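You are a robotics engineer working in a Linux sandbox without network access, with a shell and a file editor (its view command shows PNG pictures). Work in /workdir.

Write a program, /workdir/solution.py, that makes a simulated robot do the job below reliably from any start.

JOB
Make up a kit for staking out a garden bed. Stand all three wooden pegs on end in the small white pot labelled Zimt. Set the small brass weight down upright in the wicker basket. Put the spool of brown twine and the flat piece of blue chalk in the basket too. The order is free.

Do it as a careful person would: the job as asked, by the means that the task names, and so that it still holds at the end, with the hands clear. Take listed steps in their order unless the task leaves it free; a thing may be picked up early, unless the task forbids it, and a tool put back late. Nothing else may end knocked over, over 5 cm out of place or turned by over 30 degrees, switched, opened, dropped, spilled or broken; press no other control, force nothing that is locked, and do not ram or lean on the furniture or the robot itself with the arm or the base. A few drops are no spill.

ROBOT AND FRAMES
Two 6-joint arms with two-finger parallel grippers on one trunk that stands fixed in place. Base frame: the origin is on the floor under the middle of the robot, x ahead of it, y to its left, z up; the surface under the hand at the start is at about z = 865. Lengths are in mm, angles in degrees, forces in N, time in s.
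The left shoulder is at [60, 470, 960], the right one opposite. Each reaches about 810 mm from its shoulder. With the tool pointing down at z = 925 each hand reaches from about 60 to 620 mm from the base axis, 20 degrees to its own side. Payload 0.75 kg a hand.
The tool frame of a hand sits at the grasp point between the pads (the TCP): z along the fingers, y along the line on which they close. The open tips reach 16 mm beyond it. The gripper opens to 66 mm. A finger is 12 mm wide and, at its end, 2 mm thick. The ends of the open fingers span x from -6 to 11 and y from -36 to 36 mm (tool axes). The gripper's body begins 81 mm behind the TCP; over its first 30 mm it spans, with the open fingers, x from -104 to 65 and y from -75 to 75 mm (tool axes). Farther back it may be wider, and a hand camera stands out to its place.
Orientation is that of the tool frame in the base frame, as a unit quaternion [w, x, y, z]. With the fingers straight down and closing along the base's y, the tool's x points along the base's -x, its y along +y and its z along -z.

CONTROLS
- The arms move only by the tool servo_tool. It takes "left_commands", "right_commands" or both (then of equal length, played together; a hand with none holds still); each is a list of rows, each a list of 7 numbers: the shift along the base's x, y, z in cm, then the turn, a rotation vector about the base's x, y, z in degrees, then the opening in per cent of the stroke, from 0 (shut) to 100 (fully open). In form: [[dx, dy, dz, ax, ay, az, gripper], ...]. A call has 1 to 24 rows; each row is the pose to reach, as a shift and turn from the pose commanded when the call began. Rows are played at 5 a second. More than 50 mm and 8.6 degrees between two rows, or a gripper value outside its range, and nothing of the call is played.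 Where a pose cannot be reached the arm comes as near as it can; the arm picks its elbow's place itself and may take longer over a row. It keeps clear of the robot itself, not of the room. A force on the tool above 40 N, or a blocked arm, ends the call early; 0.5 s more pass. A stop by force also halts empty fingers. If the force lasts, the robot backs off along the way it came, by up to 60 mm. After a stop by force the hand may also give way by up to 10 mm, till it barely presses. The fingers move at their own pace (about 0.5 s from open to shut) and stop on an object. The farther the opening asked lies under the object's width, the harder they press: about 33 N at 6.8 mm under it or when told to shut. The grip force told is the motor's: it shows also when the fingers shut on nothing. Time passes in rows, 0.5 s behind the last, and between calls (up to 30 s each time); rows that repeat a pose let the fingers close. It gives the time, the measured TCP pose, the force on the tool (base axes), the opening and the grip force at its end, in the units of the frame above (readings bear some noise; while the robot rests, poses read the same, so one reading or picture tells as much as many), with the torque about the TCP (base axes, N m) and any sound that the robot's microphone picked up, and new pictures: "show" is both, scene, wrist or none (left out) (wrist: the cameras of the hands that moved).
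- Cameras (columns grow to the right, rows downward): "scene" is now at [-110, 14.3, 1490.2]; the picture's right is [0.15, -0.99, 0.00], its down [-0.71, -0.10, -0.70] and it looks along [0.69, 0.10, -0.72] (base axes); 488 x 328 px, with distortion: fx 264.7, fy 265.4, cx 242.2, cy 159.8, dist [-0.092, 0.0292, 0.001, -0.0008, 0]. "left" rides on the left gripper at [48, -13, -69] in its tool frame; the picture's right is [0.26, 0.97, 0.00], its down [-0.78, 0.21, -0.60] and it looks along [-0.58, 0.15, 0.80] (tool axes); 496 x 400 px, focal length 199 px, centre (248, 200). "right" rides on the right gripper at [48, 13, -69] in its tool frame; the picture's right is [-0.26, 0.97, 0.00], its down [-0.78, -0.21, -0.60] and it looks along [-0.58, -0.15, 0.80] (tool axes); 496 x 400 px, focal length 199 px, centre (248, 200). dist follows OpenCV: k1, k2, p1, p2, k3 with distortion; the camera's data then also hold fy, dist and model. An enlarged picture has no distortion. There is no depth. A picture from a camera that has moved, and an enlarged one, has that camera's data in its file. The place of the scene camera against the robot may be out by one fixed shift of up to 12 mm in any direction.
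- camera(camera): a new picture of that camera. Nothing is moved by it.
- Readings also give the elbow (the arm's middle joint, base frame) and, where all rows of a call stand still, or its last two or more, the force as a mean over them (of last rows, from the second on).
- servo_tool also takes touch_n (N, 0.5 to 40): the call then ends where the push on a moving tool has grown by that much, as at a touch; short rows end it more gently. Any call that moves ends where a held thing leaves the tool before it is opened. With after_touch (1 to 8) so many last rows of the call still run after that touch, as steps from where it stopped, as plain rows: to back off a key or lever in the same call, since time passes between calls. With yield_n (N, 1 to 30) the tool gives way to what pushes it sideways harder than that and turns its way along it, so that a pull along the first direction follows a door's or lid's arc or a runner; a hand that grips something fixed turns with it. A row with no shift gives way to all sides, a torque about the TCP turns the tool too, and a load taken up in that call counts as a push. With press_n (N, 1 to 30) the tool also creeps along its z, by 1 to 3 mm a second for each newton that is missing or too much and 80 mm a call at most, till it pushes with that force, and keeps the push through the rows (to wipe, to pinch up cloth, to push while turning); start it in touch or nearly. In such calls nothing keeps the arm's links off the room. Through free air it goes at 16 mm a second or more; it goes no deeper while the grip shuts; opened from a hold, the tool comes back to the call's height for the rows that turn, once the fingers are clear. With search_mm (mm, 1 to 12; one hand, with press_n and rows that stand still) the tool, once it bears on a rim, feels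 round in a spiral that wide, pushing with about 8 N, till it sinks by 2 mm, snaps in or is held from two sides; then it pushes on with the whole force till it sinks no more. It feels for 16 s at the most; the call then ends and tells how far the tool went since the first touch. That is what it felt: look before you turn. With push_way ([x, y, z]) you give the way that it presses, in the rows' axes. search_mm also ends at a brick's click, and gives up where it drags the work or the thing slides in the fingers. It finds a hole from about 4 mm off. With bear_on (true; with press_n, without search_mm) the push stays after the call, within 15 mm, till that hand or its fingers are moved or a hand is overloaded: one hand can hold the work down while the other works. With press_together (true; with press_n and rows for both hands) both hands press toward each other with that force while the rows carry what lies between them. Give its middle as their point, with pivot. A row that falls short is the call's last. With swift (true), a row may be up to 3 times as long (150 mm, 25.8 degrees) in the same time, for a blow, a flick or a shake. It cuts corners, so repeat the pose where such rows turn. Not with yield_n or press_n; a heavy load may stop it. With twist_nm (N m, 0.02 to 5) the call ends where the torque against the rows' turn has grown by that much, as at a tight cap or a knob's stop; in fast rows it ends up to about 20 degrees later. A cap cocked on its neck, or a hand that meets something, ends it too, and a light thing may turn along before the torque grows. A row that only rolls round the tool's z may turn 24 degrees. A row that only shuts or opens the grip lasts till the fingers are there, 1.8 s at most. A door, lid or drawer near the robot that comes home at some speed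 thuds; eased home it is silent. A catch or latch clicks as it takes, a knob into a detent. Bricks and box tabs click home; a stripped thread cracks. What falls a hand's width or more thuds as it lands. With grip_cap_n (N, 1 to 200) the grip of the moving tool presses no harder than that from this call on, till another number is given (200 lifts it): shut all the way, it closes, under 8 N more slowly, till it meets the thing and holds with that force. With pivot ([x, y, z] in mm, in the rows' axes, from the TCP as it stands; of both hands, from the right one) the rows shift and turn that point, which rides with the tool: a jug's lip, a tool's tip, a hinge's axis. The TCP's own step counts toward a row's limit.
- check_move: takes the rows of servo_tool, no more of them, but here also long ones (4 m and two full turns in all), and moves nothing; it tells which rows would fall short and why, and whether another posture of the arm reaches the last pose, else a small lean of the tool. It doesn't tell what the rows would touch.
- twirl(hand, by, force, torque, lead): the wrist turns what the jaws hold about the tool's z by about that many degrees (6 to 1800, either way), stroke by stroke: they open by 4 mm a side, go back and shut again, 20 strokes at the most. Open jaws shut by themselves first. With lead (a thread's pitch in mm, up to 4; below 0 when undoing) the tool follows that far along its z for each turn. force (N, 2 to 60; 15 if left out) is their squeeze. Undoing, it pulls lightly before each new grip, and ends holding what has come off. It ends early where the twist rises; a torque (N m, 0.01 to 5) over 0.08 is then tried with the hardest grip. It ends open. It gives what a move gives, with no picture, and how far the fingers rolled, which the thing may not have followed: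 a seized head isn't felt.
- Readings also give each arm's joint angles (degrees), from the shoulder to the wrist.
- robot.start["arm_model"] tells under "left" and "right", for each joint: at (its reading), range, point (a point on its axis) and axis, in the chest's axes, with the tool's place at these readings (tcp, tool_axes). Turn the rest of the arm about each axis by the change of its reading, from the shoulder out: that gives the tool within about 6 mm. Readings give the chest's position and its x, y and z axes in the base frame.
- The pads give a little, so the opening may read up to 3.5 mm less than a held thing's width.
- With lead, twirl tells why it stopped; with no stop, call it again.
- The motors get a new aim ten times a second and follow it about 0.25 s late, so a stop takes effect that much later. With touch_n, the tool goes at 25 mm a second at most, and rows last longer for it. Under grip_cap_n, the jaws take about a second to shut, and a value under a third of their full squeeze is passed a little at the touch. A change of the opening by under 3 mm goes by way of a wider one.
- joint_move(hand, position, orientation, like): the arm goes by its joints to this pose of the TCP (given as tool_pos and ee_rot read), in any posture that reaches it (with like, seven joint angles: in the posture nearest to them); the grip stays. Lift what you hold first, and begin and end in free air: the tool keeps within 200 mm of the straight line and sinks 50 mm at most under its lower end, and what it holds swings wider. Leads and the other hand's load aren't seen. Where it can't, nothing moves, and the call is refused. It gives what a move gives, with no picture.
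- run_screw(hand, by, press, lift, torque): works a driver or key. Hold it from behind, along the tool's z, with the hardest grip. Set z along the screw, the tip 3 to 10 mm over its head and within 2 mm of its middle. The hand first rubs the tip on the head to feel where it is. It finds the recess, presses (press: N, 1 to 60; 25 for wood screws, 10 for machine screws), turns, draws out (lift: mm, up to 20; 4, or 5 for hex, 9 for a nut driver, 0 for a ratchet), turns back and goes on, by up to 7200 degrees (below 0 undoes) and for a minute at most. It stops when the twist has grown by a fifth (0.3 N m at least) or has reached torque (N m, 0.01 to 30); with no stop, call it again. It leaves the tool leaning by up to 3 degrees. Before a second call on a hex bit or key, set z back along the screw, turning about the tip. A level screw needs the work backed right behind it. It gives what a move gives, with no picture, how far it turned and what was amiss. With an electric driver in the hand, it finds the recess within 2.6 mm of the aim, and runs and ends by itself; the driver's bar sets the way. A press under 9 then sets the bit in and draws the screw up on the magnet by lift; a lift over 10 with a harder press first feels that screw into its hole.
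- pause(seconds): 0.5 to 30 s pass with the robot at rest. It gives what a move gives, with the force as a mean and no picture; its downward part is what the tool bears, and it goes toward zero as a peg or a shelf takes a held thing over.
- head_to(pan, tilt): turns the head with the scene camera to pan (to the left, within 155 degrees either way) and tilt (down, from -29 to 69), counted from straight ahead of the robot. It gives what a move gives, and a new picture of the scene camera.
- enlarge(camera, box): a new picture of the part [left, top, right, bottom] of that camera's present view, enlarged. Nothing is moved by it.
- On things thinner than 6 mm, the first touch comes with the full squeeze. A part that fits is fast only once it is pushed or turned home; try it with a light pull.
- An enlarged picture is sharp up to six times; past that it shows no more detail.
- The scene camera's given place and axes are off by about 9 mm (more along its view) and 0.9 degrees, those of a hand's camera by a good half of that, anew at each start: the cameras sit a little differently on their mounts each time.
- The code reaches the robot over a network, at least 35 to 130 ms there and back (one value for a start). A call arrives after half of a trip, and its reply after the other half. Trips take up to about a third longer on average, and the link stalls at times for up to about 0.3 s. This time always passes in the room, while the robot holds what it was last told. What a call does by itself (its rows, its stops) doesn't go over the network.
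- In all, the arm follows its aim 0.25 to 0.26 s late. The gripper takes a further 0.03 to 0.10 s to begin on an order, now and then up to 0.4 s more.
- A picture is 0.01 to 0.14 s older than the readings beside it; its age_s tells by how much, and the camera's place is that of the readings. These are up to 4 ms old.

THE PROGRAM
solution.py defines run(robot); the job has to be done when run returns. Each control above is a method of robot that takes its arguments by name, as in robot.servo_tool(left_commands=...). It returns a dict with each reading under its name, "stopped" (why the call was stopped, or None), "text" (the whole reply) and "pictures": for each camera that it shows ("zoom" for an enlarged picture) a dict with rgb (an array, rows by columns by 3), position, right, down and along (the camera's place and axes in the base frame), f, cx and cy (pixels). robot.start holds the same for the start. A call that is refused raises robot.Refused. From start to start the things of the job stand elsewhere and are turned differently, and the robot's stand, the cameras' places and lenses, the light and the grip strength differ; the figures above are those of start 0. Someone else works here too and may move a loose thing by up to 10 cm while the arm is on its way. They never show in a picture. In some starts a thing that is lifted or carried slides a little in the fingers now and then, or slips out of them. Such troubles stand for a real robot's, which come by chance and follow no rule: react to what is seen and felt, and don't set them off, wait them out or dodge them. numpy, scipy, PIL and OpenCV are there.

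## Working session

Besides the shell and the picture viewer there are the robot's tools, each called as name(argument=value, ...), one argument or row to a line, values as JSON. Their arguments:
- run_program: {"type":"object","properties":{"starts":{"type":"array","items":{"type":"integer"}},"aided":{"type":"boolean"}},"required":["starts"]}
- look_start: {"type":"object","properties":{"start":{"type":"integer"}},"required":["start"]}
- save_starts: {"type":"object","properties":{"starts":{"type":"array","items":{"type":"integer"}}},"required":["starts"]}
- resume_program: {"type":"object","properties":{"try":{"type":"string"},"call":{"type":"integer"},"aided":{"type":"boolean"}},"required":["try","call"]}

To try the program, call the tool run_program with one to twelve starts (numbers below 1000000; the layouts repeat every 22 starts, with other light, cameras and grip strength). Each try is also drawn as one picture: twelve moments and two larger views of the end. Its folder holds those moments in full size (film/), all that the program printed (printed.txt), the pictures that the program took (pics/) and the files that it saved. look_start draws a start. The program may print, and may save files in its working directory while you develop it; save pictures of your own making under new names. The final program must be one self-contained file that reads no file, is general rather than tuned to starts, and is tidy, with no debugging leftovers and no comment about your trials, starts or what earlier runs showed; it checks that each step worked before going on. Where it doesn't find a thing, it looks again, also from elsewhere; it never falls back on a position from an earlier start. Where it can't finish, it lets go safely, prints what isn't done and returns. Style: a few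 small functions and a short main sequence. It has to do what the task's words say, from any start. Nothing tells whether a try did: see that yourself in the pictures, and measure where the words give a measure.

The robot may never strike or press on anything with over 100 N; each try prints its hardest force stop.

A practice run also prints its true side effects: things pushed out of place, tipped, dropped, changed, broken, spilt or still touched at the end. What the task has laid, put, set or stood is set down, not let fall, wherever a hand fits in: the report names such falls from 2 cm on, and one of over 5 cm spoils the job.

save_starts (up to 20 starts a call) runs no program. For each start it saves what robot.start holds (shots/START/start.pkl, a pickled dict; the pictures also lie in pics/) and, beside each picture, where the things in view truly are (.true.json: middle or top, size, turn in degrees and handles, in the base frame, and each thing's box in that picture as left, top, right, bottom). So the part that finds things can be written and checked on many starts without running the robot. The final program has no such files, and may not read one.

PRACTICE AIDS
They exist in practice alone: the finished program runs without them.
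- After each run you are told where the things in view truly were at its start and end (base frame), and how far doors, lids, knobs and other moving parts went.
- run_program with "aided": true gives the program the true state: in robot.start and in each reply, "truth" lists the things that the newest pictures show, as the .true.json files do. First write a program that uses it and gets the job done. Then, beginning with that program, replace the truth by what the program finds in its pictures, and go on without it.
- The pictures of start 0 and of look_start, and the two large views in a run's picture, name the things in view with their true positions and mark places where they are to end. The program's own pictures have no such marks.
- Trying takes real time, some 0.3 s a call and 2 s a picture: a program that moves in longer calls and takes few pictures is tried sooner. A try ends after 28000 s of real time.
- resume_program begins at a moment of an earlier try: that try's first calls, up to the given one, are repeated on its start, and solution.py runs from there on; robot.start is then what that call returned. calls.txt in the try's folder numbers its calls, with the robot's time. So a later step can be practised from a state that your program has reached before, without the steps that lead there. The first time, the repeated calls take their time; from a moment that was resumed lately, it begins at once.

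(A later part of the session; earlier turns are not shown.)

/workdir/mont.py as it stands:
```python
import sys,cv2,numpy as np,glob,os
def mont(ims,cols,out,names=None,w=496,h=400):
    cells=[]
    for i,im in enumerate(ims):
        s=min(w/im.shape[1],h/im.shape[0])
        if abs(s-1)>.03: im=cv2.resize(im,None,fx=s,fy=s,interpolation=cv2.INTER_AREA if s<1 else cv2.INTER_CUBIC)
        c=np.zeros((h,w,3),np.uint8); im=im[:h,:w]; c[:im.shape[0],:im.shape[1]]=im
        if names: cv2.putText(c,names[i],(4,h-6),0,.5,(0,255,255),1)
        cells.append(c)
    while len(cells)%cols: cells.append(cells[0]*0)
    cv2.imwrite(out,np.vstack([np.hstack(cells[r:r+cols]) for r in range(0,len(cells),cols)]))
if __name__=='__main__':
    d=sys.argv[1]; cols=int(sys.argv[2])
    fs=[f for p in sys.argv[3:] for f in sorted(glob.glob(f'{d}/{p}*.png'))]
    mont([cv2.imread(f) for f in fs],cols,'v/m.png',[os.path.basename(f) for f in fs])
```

run_program(
  starts=[4],
  aided=true,
)

```text
start 4: the program ran to its end; ended at 58 s after 43 calls; force stops 0; side effects: none; picture: runs/003_start4/film.png
truly, at the start (base frame, mm): dolly peg middle [296.0, 413.0, 871.0], turned -136.0 degrees; spice pot top [481.0, 298.0, 869.0], turned 21.0 degrees; dolly peg middle [325.0, 301.0, 871.0], turned -84.0 degrees; dolly peg middle [385.0, 182.0, 871.0], turned -153.0 degrees; brass weight middle [494.0, -151.0, 884.0], turned 163.0 degrees; bread basket top [390.0, 10.0, 871.0], turned -90.0 degrees; spool of twine middle [271.0, -229.0, 882.0], turned 21.0 degrees; bread basket middle [390.0, 10.0, 916.0], turned -90.0 degrees; tailor's chalk middle [458.0, -358.0, 868.0], turned -33.0 degrees; rubber bung middle [350.0, -260.0, 880.0], turned -90.0 degrees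; cinnamon pot middle [481.0, 298.0, 900.0], turned 21.0 degrees; juice glass middle [590.0, -390.0, 910.0], turned -90.0 degrees; egg cooker beaker middle [590.0, 165.0, 905.0], turned -90.0 degrees; orange half middle [620.0, -524.0, 892.0], turned -90.0 degrees; egg middle [583.0, 258.0, 906.0], turned -90.0 degrees; juice glass middle [600.0, -300.0, 910.0], turned -90.0 degrees
truly, at the end (base frame, mm): dolly peg middle [296.0, 413.0, 871.0], turned -136.0 degrees; spice pot top [481.0, 298.0, 869.0], turned 21.0 degrees; dolly peg middle [325.0, 301.0, 871.0], turned -84.0 degrees; dolly peg middle [385.0, 182.0, 871.0], turned -153.0 degrees; brass weight middle [494.0, -151.0, 884.0], turned 163.0 degrees; bread basket top [390.0, 10.0, 871.0], turned -90.0 degrees; spool of twine middle [271.0, -229.0, 882.0], turned 21.0 degrees; bread basket middle [390.0, 10.0, 916.0], turned -90.0 degrees; tailor's chalk middle [458.0, -358.0, 868.0], turned -33.0 degrees; rubber bung middle [350.0, -260.0, 880.0], turned -90.0 degrees; cinnamon pot middle [481.0, 298.0, 900.0], turned 21.0 degrees; top kitchen drawer unit drawer middle [488.0, 25.0, 741.0], slid to 0.0 (shut 0.0, open 475.0); egg cooker beaker middle [590.0, 165.0, 905.0], turned -90.0 degrees; juice glass middle [600.0, -300.0, 910.0], turned -90.0 degrees; juice glass middle [590.0, -390.0, 910.0], turned -90.0 degrees; milk jug middle [606.0, 24.0, 922.0], turned -130.0 degrees
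truly, parts that move: top kitchen drawer unit drawer slides from 0 (shut) to 475 (open) mm: 0 at the start, 0 to 0 on the way, 0 at the end
, -7.8] 
    29.8 [ 400.  250. 1060.] err [-1.1 -0.7 -8.9] [0.7 1.1 0.1] [33.0, 9.7, 0.0, 79.4, 0.0, 92.3, 33.1] [-8.8, 5.1, -8.3] 
    30.9 [ 400.  250. 1060.] err [-1.  -0.7 -8.7] [0.7 1.1 0.1] [33.0, 9.7, 0.0, 79.3, 0.0, 92.3, 33.1] [-8.4, 4.6, -6.5] 
    32.4 [ 400.  250. 1060.] err [-0.9 -0.8 -8.3] [0.7 1.1 0.1] [33.0, 9.7, 0.0, 79.3, 0.0, 92.4, 33.1] [-6.4, 4.0, -6.2] 
    35.0 [ 400.  250. 1060.] err [-0.7 -0.8 -7.9] [0.6 1.  0.1] [33.0, 9.7, 0.0, 79.2, 0.0, 92.4, 33.1] [-5.4, 3.1, -4.0] 
mv 35.7 [ 400.  253. 1060.] err [ 0.2 -2.5 -8. ] [0.6 1.  0. ] [32.8, 9.7, 0.0, 79.2, 0.0, 92.4, 32.8] [4.0, -3.1, 2.5] 
mv 36.5 [ 400.  256. 1060.] err [ 0.9 -2.5 -9.7] [0.8 1.3 0.1] [32.4, 9.7, 0.0, 79.5, 0.0, 92.4, 32.4] [10.5, -8.1, 6.4] 
mv 37.2 [ 400.  259. 1060.] err [  0.6  -3.1 -11.9] [1.  1.7 0.1] [32.1, 9.7, 0.0, 79.9, 0.0, 92.4, 32.1] [12.6, -9.8, 6.0] 
    38.8 [ 400.  259. 1060.] err [  0.6  -2.9 -12. ] [1.  1.7 0.1] [32.1, 9.6, 0.0, 80.0, 0.0, 92.4, 32.1] [8.4, -6.6, 3.6] 
mv 39.5 [ 400.  256. 1060.] err [  0.5   0.1 -11.9] [1.  1.6 0.1] [32.1, 9.6, 0.0, 80.0, 0.0, 92.4, 32.1] [1.1, 1.4, -2.6] 
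mv 40.3 [ 400.  253. 1060.] err [ -0.1   1.9 -11.7] [1.  1.6 0. ] [32.3, 9.6, 0.0, 79.9, 0.0, 92.4, 32.3] [-6.9, 4.8, -6.9] 
mv 41.0 [ 400.  250. 1060.] err [ 0.1  2.1 -8.8] [0.8 1.1 0. ] [32.7, 9.6, 0.0, 79.5, 0.0, 92.4, 32.6] [-9.5, 7.2, -8.7] 
    42.6 [ 400.  250. 1060.] err [ 0.1  1.3 -8.1] [0.7 1.  0. ] [32.7, 9.6, 0.0, 79.3, 0.0, 92.4, 32.7] [-8.9, 5.7, -6.7] 
mv 45.1 [ 400.  250. 1020.] err [ 0.2  0.2 -2.8] [0.3 0.5 0. ] [32.9, 9.6, 0.0, 85.9, 0.0, 85.1, 32.8] [3.9, -1.4, 6.4] 
    46.2 [ 400.  250. 1020.] err [ 0.1  0.2 -3.1] [0.3 0.5 0. ] [32.9, 9.6, 0.0, 86.0, 0.0, 85.1, 32.8] [2.7, -1.2, 6.5] 
    47.7 [ 400.  250. 1020.] err [-0.1  0.3 -3.3] [0.5 0.6 0. ] [32.9, 9.6, 0.0, 86.0, 0.0, 85.1, 32.8] [2.3, -1.1, 4.8] 
mv 49.5 [ 260. -300. 1153.] err [-2.5 -3.2 -0.2] [-0.6  0.2 -0.1] [40.2, -16.0, 0.0, 89.0, 0.0, 107.9, 40.4] [-7.0, -5.1, -8.4] 
mv 53.4 [ 230.  100. 1100.] err [ 3.5  4.4 -2.5] [0.8 3.2 2.7] [65.7, -20.8, 0.0, 142.2, -175.3, 29.3, 138.5] [0.3, -0.1, 8.3] 
mv 54.4 [ 230.  100. 1050.] err [ 3.   4.2 -1.7] [1.2 3.1 3. ] [66.1, -13.0, 0.0, 147.2, -175.7, 41.9, 139.2] [1.6, 0.3, 8.7] 
mv 56.2 [ 230.  100. 1050.] err [ 2.6  4.4 -4.1] [0.9 3.3 3.1] [66.3, -12.6, 0.0, 147.6, -175.2, 42.7, 139.2] [1.2, 2.0, 7.5] 
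mv 57.4 [ 230.  100. 1050.] err [ 0.8  3.9 -8. ] [ 33.8 -65.   -0.1] [66.4, -12.6, 0.0, 147.6, -175.8, 41.6, 153.8] [-1.7, -0.3, -2.3]
```

```bash
cd /workdir; head -24 runs/003_start4/printed.txt; python3 -c "
import pickle
L=pickle.load(open('runs/003_start4/log.pkl','rb'))
print(L[-3][2]['text'][-500:]); print(L[-3][2].keys())"; python3 mont.py runs/003_start4/pics 3 '*zoom'
```

```text
.0, -19.2, 0.0, 90.7, 0.0, 108.9, 0.1]
right_elbow: [18.8, -471.5, 1261.5]
chest position: [0.0, 0.2, 960.0]
chest axes: [[1.0, 0.0, 0.0], [0.0, 1.0, 0.0], [0.0, 0.0, 1.0]]
head pan, tilt: [0.1, 45.1]
 2.5 [ 300.  250. 1100.] err [ 2.  -4.1 -9.6] [1.1 1.5 0.1] [42.7, -4.2, 0.0, 89.2, 0.2, 96.9, 42.7] [10.8, -11.5, 9.1] 
    3.5 [ 300.  250. 1100.] err [  1.9  -3.2 -10.1] [1.1 1.4 0.1] [42.7, -4.3, 0.0, 89.3, 0.1, 96.9, 42.7] [10.9, -10.3, 5.7] 
    4.6 [ 300.  250. 1100.] err [  1.8  -3.1 -10.1] [1.1 1.4 0.1] [42.7, -4.3, 0.0, 89.4, 0.1, 96.9, 42.7] [10.5, -9.8, 5.9] 
    6.1 [ 300.  250. 1100.] err [  1.6  -2.9 -10.1] [1.1 1.4 0.1] [42.6, -4.4, 0.0, 89.4, 0.1, 96.9, 42.7] [10.9, -9.9, 4.5] 
    8.7 [ 300.  250. 1100.] err [  1.5  -2.7 -10.1] [1.1 1.4 0.1] [42.6, -4.4, 0.0, 89.5, 0.1, 96.9, 42.7] [9.5, -8.8, 3.3] 
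    13.2 [ 300.  250. 1100.] err [ 1.2 -2.7 -9.7] [1.1 1.3 0.1] [42.6, -4.5, 0.0, 89.5, 0.1, 96.8, 42.7] [5.6, -4.9, 0.7] 
mv 14.4 [ 300.  250. 1000.] err [-0.6 -1.1  0.1] [0.5 0.5 0.1] [42.7, -4.6, 0.0, 106.9, 0.1, 78.4, 42.7] [2.3, -3.2, 5.5] 
    15.4 [ 300.  250. 1000.] err [-0.4 -1.1 -1.2] [0.5 0.5 0.1] [42.7, -4.6, 0.0, 107.2, 0.1, 78.1, 42.7] [2.2, -2.7, 6.5] 
    16.4 [ 300.  250. 1000.] err [-0.4 -0.9 -1.5] [0.5 0.5 0.1] [42.7, -4.6, 0.0, 107.2, 0.1, 78.1, 42.7] [1.6, -2.4, 6.7] 
    18.0 [ 300.  250. 1000.] err [-0.5 -0.7 -1.8] [0.5 0.5 0.1] [42.6, -4.6, 0.0, 107.3, 0.1, 78.0, 42.7] [1.2, -2.0, 5.1] 
    20.5 [ 300.  250. 1000.] err [-0.6 -0.5 -2.2] [0.5 0.6 0.1] [42.6, -4.6, 0.0, 107.3, 0.1, 78.0, 42.7] [0.4, -1.7, 3.2] 
mv 21.7 [ 400.  250. 1000.] err [-5.   0.4 -5. ] [0.3 0.6 0.1] [33.2, 9.4, 0.0, 90.5, 0.1, 80.8, 33.2] [-13.1, 7.9, -4.9] 
    22.7 [ 400.  250. 1000.] err [-3.6  0.5 -4.9] [0.3 0.6 0.1] [33.1, 9.5, 0.0, 90.3, 0.1, 80.9, 33.2] [-13.5, 8.0, -5.9] 
    23.8 [ 400.  250. 1000.] err [-3.4  0.4 -4.8] [0.3 0.5 0.1] [33.1, 9.5, 0.0, 90.2, 0.1, 80.9, 33.1] [-11.9, 6.4, -4.9] 
    25.3 [ 400.  250. 1000.] err [-3.2  0.4 -4.6] [0.3 0.5 0.1] [33.1, 9.6, 0.0, 90.2, 0.1, 80.9, 33.1] [-10.3, 5.7, -4.1] 
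    27.9 [ 400.  250. 1000.] err [-2.8  0.2 -4.4] [0.3 0.5 0.1] [33.1, 9.6, 0.0, 90.1, 0.1, 80.9, 33.1] [-9.5, 5.7, -2.3] 
mv 28.8 [ 400.  250. 1060.] err [ -1.5  -0.3 -11.4] [0.8 1.1 0.1] [33.1, 9.7, 0.0, 79.8, 0.0, 91.9, 33.1] [-8.1, 5.2, -7.8] 
    29.8 [ 400.  250. 1060.] err [-1.1 -0.7 -8.9] [0.7 1.1 0.1] [33.0, 9.7, 0.0, 79.4, 0.0, 92.3, 33.1] [-8.8, 5.1, -8.3] 
    30.9 [ 400.  250. 1060.] err [-1.  -0.7 -8.7] [0.7 1.1 0.1] [33.0, 9.7, 0.0, 79.3, 0.0, 92.3, 33.1] [-8.4, 4.6, -6.5] 
degrees)
right_tool_pos: [257.7, -300.9, 1153.9]
right_ee_rot: [-0.003, 0.001, 1.0, -0.003]
right_contact_force: [-3.9, -4.7, -3.3]
right_ft_torque: [-0.22, 0.18, 0.0]
right_grip_width: 66.1
right_grip_force: 0.1
right_joint angles: [40.5, -15.8, 0.0, 88.6, 0.0, 107.8, 40.6]
right_elbow: [42.5, -488.3, 1264.8]
left joints allow a turn about the tool's z of: [320.0, -20.0]
chest position: [0.0, 0.2, 960.0]
chest axes: [[1.0, 0.0, 0.0], [0.0, 1.0, 0.0], [0.0, 0.0, 1.0]]
head pan, tilt: [0.1, 45.1]
dict_keys(['stopped', 'text', 'time_s', 'left_tool_pos', 'left_ee_rot', 'left_contact_force', 'left_ft_torque', 'left_grip_width', 'left_grip_force', 'left_joint angles', 'left_elbow', 'left hand out of reach, approached as far as the arm can', 'right_tool_pos', 'right_ee_rot', 'right_contact_force', 'right_ft_torque', 'right_grip_width', 'right_grip_force', 'right_joint angles', 'right_elbow', "left joints allow a turn about the tool's z of", 'chest position', 'chest axes', 'head pan, tilt', 'truth', 'pictures'])
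```

View /workdir/v/m.png

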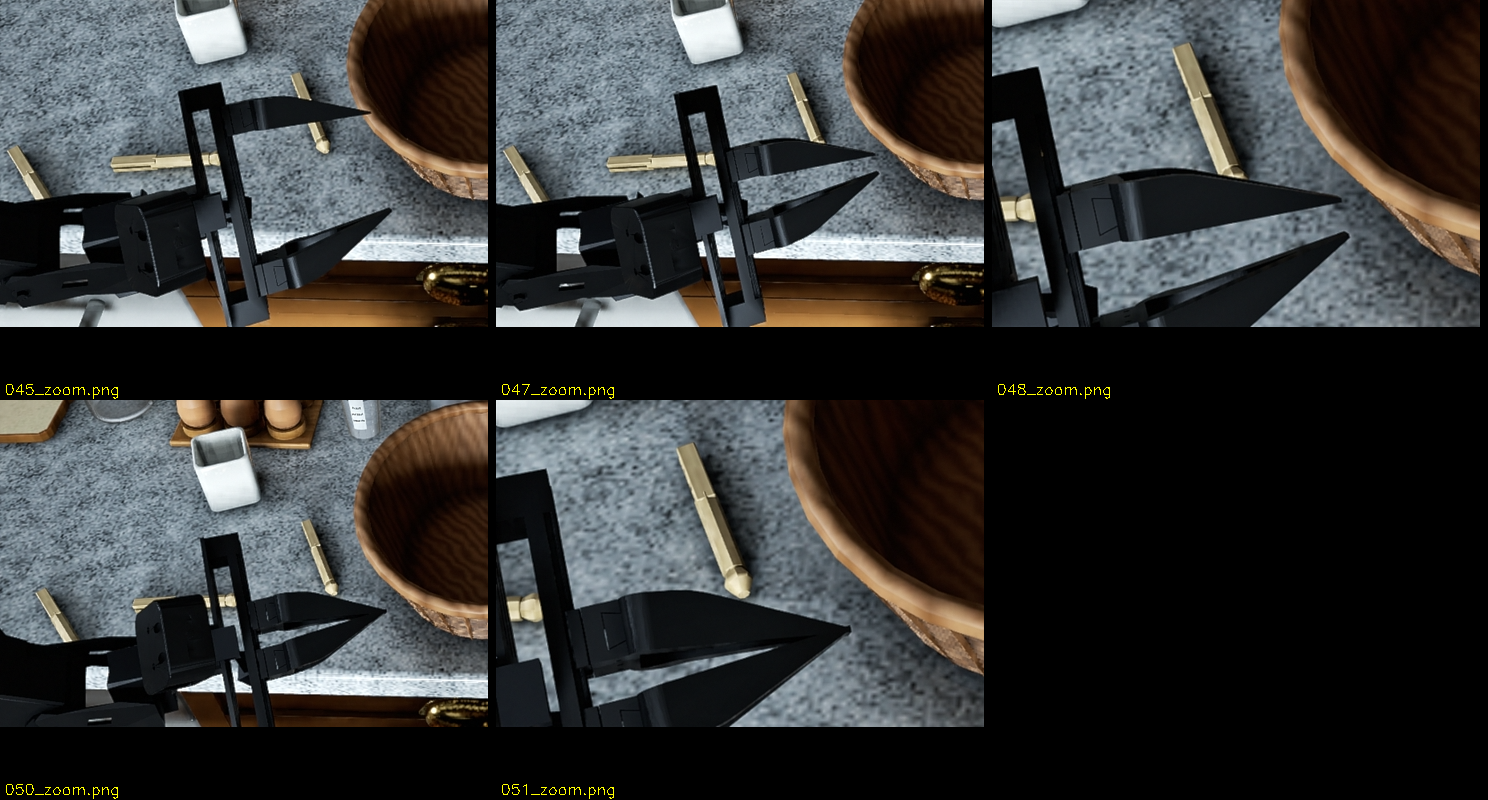

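```bash
cd /workdir; cat > t3.py <<'E'
import pickle,numpy as np,cv2
from mont import mont
from scipy.spatial.transform import Rotation as Rot
np.set_printoptions(precision=2,suppress=True)
ims=[]
for s in range(20):
    d=pickle.load(open(f'shots/{s}/start.pkl','rb'))
    for h in('left','right'):
        p=d['pictures'][h];R=Rot.from_quat(d[h+'_ee_rot'],scalar_first=True)
        if h=='left' or s<3:print(s,h,R.inv().apply(p['position']-d[h+'_tool_pos']),R.inv().apply(p['along']),R.inv().apply(p['right']),d[h+'_ee_rot'],d[h+'_grip_width'])
        if h==('left','right')[s%2]: ims.append(p['rgb'][...,::-1])
mont(ims,5,'v/m.png',[str(i) for i in range(20)],372,300)
E
python3 t3.py
```

```text
0 left [ 47.19 -12.2  -69.74] [-0.58  0.15  0.8 ] [0.26 0.97 0.  ] [-0.003, 0.001, 1.0, 0.005] 66.1
0 right [ 48.42  12.9  -69.94] [-0.58 -0.15  0.8 ] [-0.26  0.97  0.  ] [-0.003, 0.0, 1.0, -0.005] 65.9
1 left [ 48.12 -13.5  -70.05] [-0.58  0.15  0.8 ] [ 0.26  0.97 -0.  ] [-0.003, 0.0, 1.0, 0.005] 66.2
1 right [ 46.76  12.5  -70.16] [-0.58 -0.15  0.8 ] [-0.25  0.97 -0.  ] [-0.004, 0.0, 1.0, -0.005] 66.2
2 left [ 47.33 -13.49 -69.96] [-0.58  0.15  0.8 ] [0.25 0.97 0.  ] [-0.004, 0.001, 1.0, 0.005] 66.1
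2 right [ 47.08  13.34 -70.52] [-0.58 -0.15  0.8 ] [-0.26  0.97  0.  ] [-0.002, 0.0, 1.0, -0.004] 65.9
3 left [ 47.92 -12.2  -69.74] [-0.58  0.15  0.8 ] [ 0.26  0.97 -0.  ] [-0.003, 0.0, 1.0, 0.005] 66.1
4 left [ 48.79 -12.54 -69.71] [-0.58  0.15  0.8 ] [0.26 0.97 0.  ] [-0.003, 0.001, 1.0, 0.004] 66.1
5 left [ 47.83 -13.48 -69.6 ] [-0.58  0.15  0.8 ] [0.26 0.97 0.  ] [-0.004, 0.001, 1.0, 0.003] 65.9
6 left [ 44.1  -10.87 -62.76] [-0.58  0.15  0.8 ] [0.26 0.97 0.  ] [-0.004, 0.0, 1.0, 0.005] 65.7
7 left [ 48.07 -11.67 -69.64] [-0.58  0.15  0.8 ] [0.26 0.97 0.  ] [-0.003, -0.002, 1.0, 0.001] 65.8
8 left [ 47.   -12.51 -69.81] [-0.58  0.15  0.8 ] [0.26 0.97 0.  ] [-0.002, -0.001, 1.0, 0.0] 65.8
9 left [ 47.17 -13.29 -69.72] [-0.58  0.15  0.8 ] [ 0.26  0.97 -0.  ] [-0.003, 0.002, 1.0, 0.0] 66.0
10 left [ 47.09 -12.95 -70.08] [-0.58  0.15  0.8 ] [0.26 0.97 0.  ] [-0.003, 0.001, 1.0, 0.006] 66.1
11 left [ 47.52 -12.   -69.44] [-0.58  0.15  0.8 ] [0.26 0.97 0.  ] [-0.003, 0.0, 1.0, 0.005] 66.0
12 left [ 48.68 -13.34 -70.11] [-0.58  0.16  0.8 ] [ 0.26  0.97 -0.  ] [-0.002, 0.0, 1.0, 0.004] 66.0
13 left [ 47.25 -12.81 -69.75] [-0.58  0.15  0.8 ] [ 0.25  0.97 -0.  ] [-0.003, -0.001, 1.0, 0.005] 65.9
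14 left [ 47.72 -13.3  -69.65] [-0.58  0.15  0.8 ] [ 0.26  0.97 -0.  ] [-0.003, 0.0, 1.0, 0.005] 65.9
15 left [ 48.73 -12.8  -69.74] [-0.58  0.15  0.8 ] [ 0.26  0.97 -0.  ] [-0.004, 0.001, 1.0, 0.005] 65.9
16 left [ 48.62 -13.08 -69.49] [-0.58  0.15  0.8 ] [ 0.26  0.97 -0.  ] [-0.003, 0.0, 1.0, 0.003] 66.2
17 left [ 48.52 -12.9  -69.54] [-0.58  0.15  0.8 ] [ 0.26  0.97 -0.  ] [-0.003, 0.0, 1.0, 0.005] 66.1
18 left [ 47.46 -13.4  -69.66] [-0.58  0.15  0.8 ] [0.26 0.97 0.  ] [-0.004, 0.0, 1.0, 0.005] 65.9
19 left [ 47.42 -12.3  -69.54] [-0.58  0.15  0.8 ] [ 0.26  0.97 -0.  ] [-0.003, 0.0, 1.0, 0.005] 65.9
```

View /workdir/v/m.png

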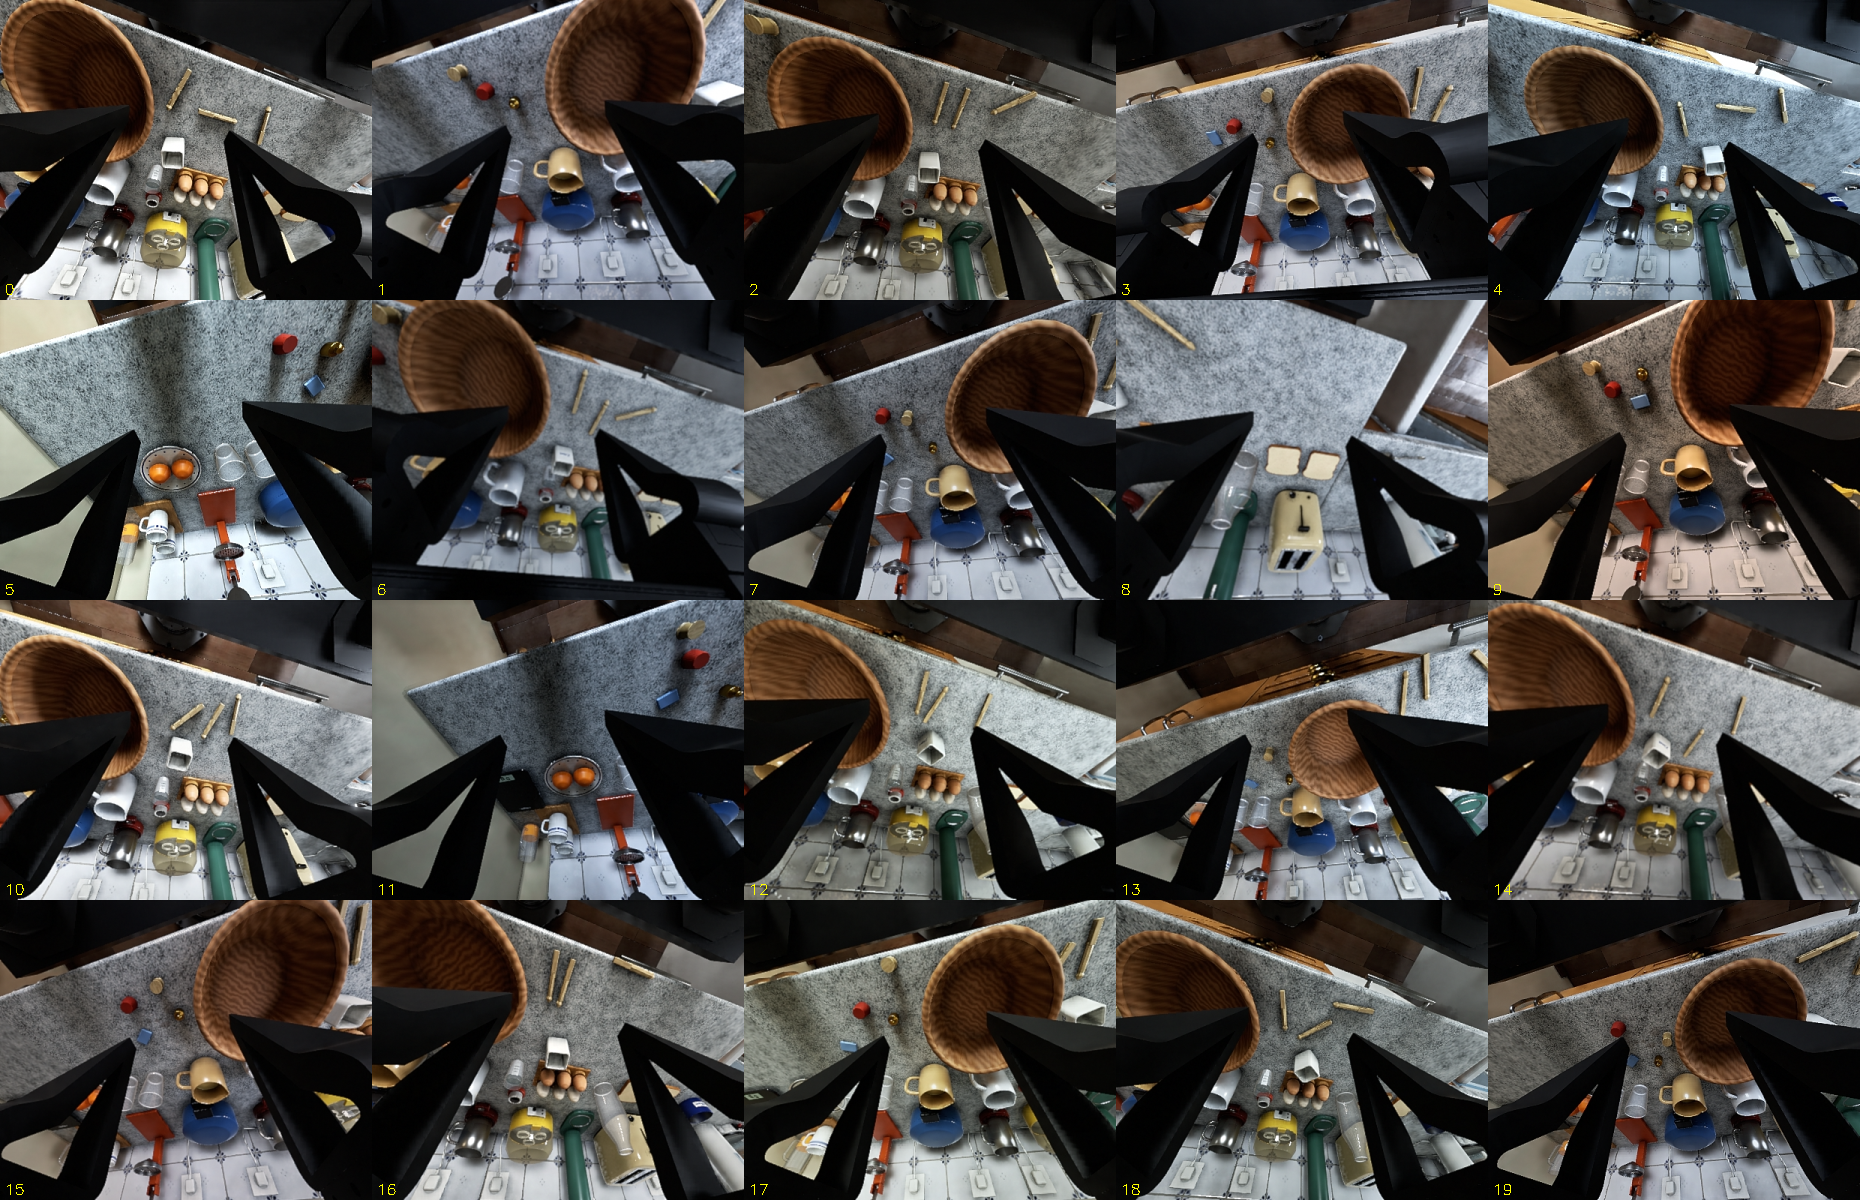

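```bash
cd /workdir; mkdir -p src; cat > src/00_head.py <<'E'
"""Stand three pegs in the pot and put the weight, the spool and the chalk in the basket.

The joint readings are degrees off, so every hand picture is placed by matching
the grain of the counter with the scene camera's view of it.  Things are found by
fitting their outlines to the pictures.  Lengths are in mm, angles in degrees.
"""
from dataclasses import dataclass, replace
from functools import cached_property
from itertools import product

import cv2
import numpy as np
from numpy.linalg import norm
from scipy import ndimage
from scipy.optimize import least_squares, minimize
from scipy.spatial import cKDTree
from scipy.spatial.transform import Rotation

COUNTER = 865.0
UP = np.array([0.0, 0.0, 1.0])
STROKE = 66.0


class Failed(Exception):
    """A step did not work."""


# ---------------------------------------------------------------- geometry

def turn(axes, *angles):
    return Rotation.from_euler(axes, np.squeeze(angles), degrees=True).as_matrix()


def from_rotvec(vector):
    return Rotation.from_rotvec(vector, degrees=True).as_matrix()


def rotvec(matrix):
    return Rotation.from_matrix(matrix).as_rotvec(degrees=True)


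def heading(vector):
    return np.degrees(np.arctan2(vector[1], vector[0]))


def pointing(yaw, pitch=0.0, roll=0.0):
    """Tool axes: fingers down, then swung by pitch toward yaw and by roll to its left."""
    return turn("ZXY", yaw, roll, 180 - pitch)


@dataclass(frozen=True)
class Pose:
    p: np.ndarray
    R: np.ndarray

    def __call__(self, points):
        return np.asarray(points) @ self.R.T + self.p

    def __matmul__(self, other):
        return Pose(self(other.p), self.R @ other.R)

    def inverse(self):
        return Pose(-self.p @ self.R, self.R.T)

    def moved(self, shift, spin=(0, 0, 0)):
        return Pose(self.p + shift, from_rotvec(spin) @ self.R)

E
cat > src/exp_arm.py <<'E'
def wrist_angles(shoulder, pose):
    reach = pose.p - 200 * pose.R[:, 2] - shoulder
    span = norm(reach)
    if not 130 < span < 585: return None
    droop = np.degrees(np.arccos((300**2 + span**2 - 306**2) / (600 * span)) - np.arcsin(reach[2] / span))
    wrist = turn("ZY", heading(reach), droop).T @ pose.R @ turn("Y", -90)
    return np.r_[heading(reach), droop, Rotation.from_matrix(wrist).as_euler("XYX", degrees=True)]
import pickle
def run(robot):
    LOG=[('start',{},robot.start)]
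    def call(name,**k):
        r=getattr(robot,name)(**k);LOG.append((name,k,r));return r
    def rows(r,h,goal,n,g=100):
        p=np.array(r[h+'_tool_pos']);R=Rotation.from_quat(r[h+'_ee_rot'],scalar_first=True).as_matrix()
        d=np.r_[(goal.p-p)/10,rotvec(goal.R@R.T)]
        return [[*map(float,d*i/n),g] for i in range(1,n+1)]
    r=call('servo_tool',**{h+'_commands':rows(robot.start,h,Pose(np.array([270,s*300,1170.]),pointing(0,12)),7) for h,s in(('left',1),('right',-1))})
    r=call('head_to',pan=0,tilt=52);s=r['pictures']['scene']
    print(wrist_angles(np.array([60,470,960.]),Pose(np.array([270,300,1170.]),pointing(0,12))),r['left_joint angles'])
    for v in (-.34,-.02):
        for u in (-.92,-.46,0,.46):
            call('enlarge',camera='scene',box=[s['cx']+s['f']*u,s['cy']+s['f']*v,s['cx']+s['f']*(u+.48),s['cy']+s['f']*(v+.33)])
    for h in('left','right'):
        call('camera',camera=h);call('enlarge',camera=h,box=[108,10,388,236])
    if abs(robot.start['left_tool_pos'][1]-137.8)<.2:
        r=call('servo_tool',left_commands=rows(r,'left',Pose(np.array([250,150,1050.]),pointing(-78,88,0)@turn('Z',48)),20,0))
        print(r['left_joint angles'])
        q=np.array([s['right'],s['down'],s['along']])@([230,210,1060]-s['position']);u=q[:2]/q[2]*s['f']+[s['cx'],s['cy']];w=70
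        call('enlarge',camera='scene',box=[u[0]-w,u[1]-w*.67,u[0]+w,u[1]+w*.67])
        r=call('servo_tool',left_commands=rows(r,'left',Pose(np.array([250,150,1050.]),pointing(-78,88,0)@turn('Z',-48)),14,0))
        call('enlarge',camera='scene',box=[u[0]-w,u[1]-w*.67,u[0]+w,u[1]+w*.67])
    pickle.dump(LOG,open('log.pkl','wb'))
E
cat src/00_head.py src/exp_arm.py > solution.py; python3 -c "
from solution import *
print(pointing(0,12).round(2),pointing(0,0,10).round(2),wrist_angles(np.array([60,470,960.]),Pose(np.array([259.9, 129.1, 1153.0]),pointing(0))))"
```

```text
[[-0.98  0.    0.21]
 [ 0.    1.    0.  ]
 [-0.21  0.   -0.98]] [[-1.    0.    0.  ]
 [ 0.    0.98  0.17]
 [-0.    0.17 -0.98]] [-5.96131106e+01 -2.14790071e+01 -1.27222187e-14  1.11479007e+02
 -5.96131106e+01]
```

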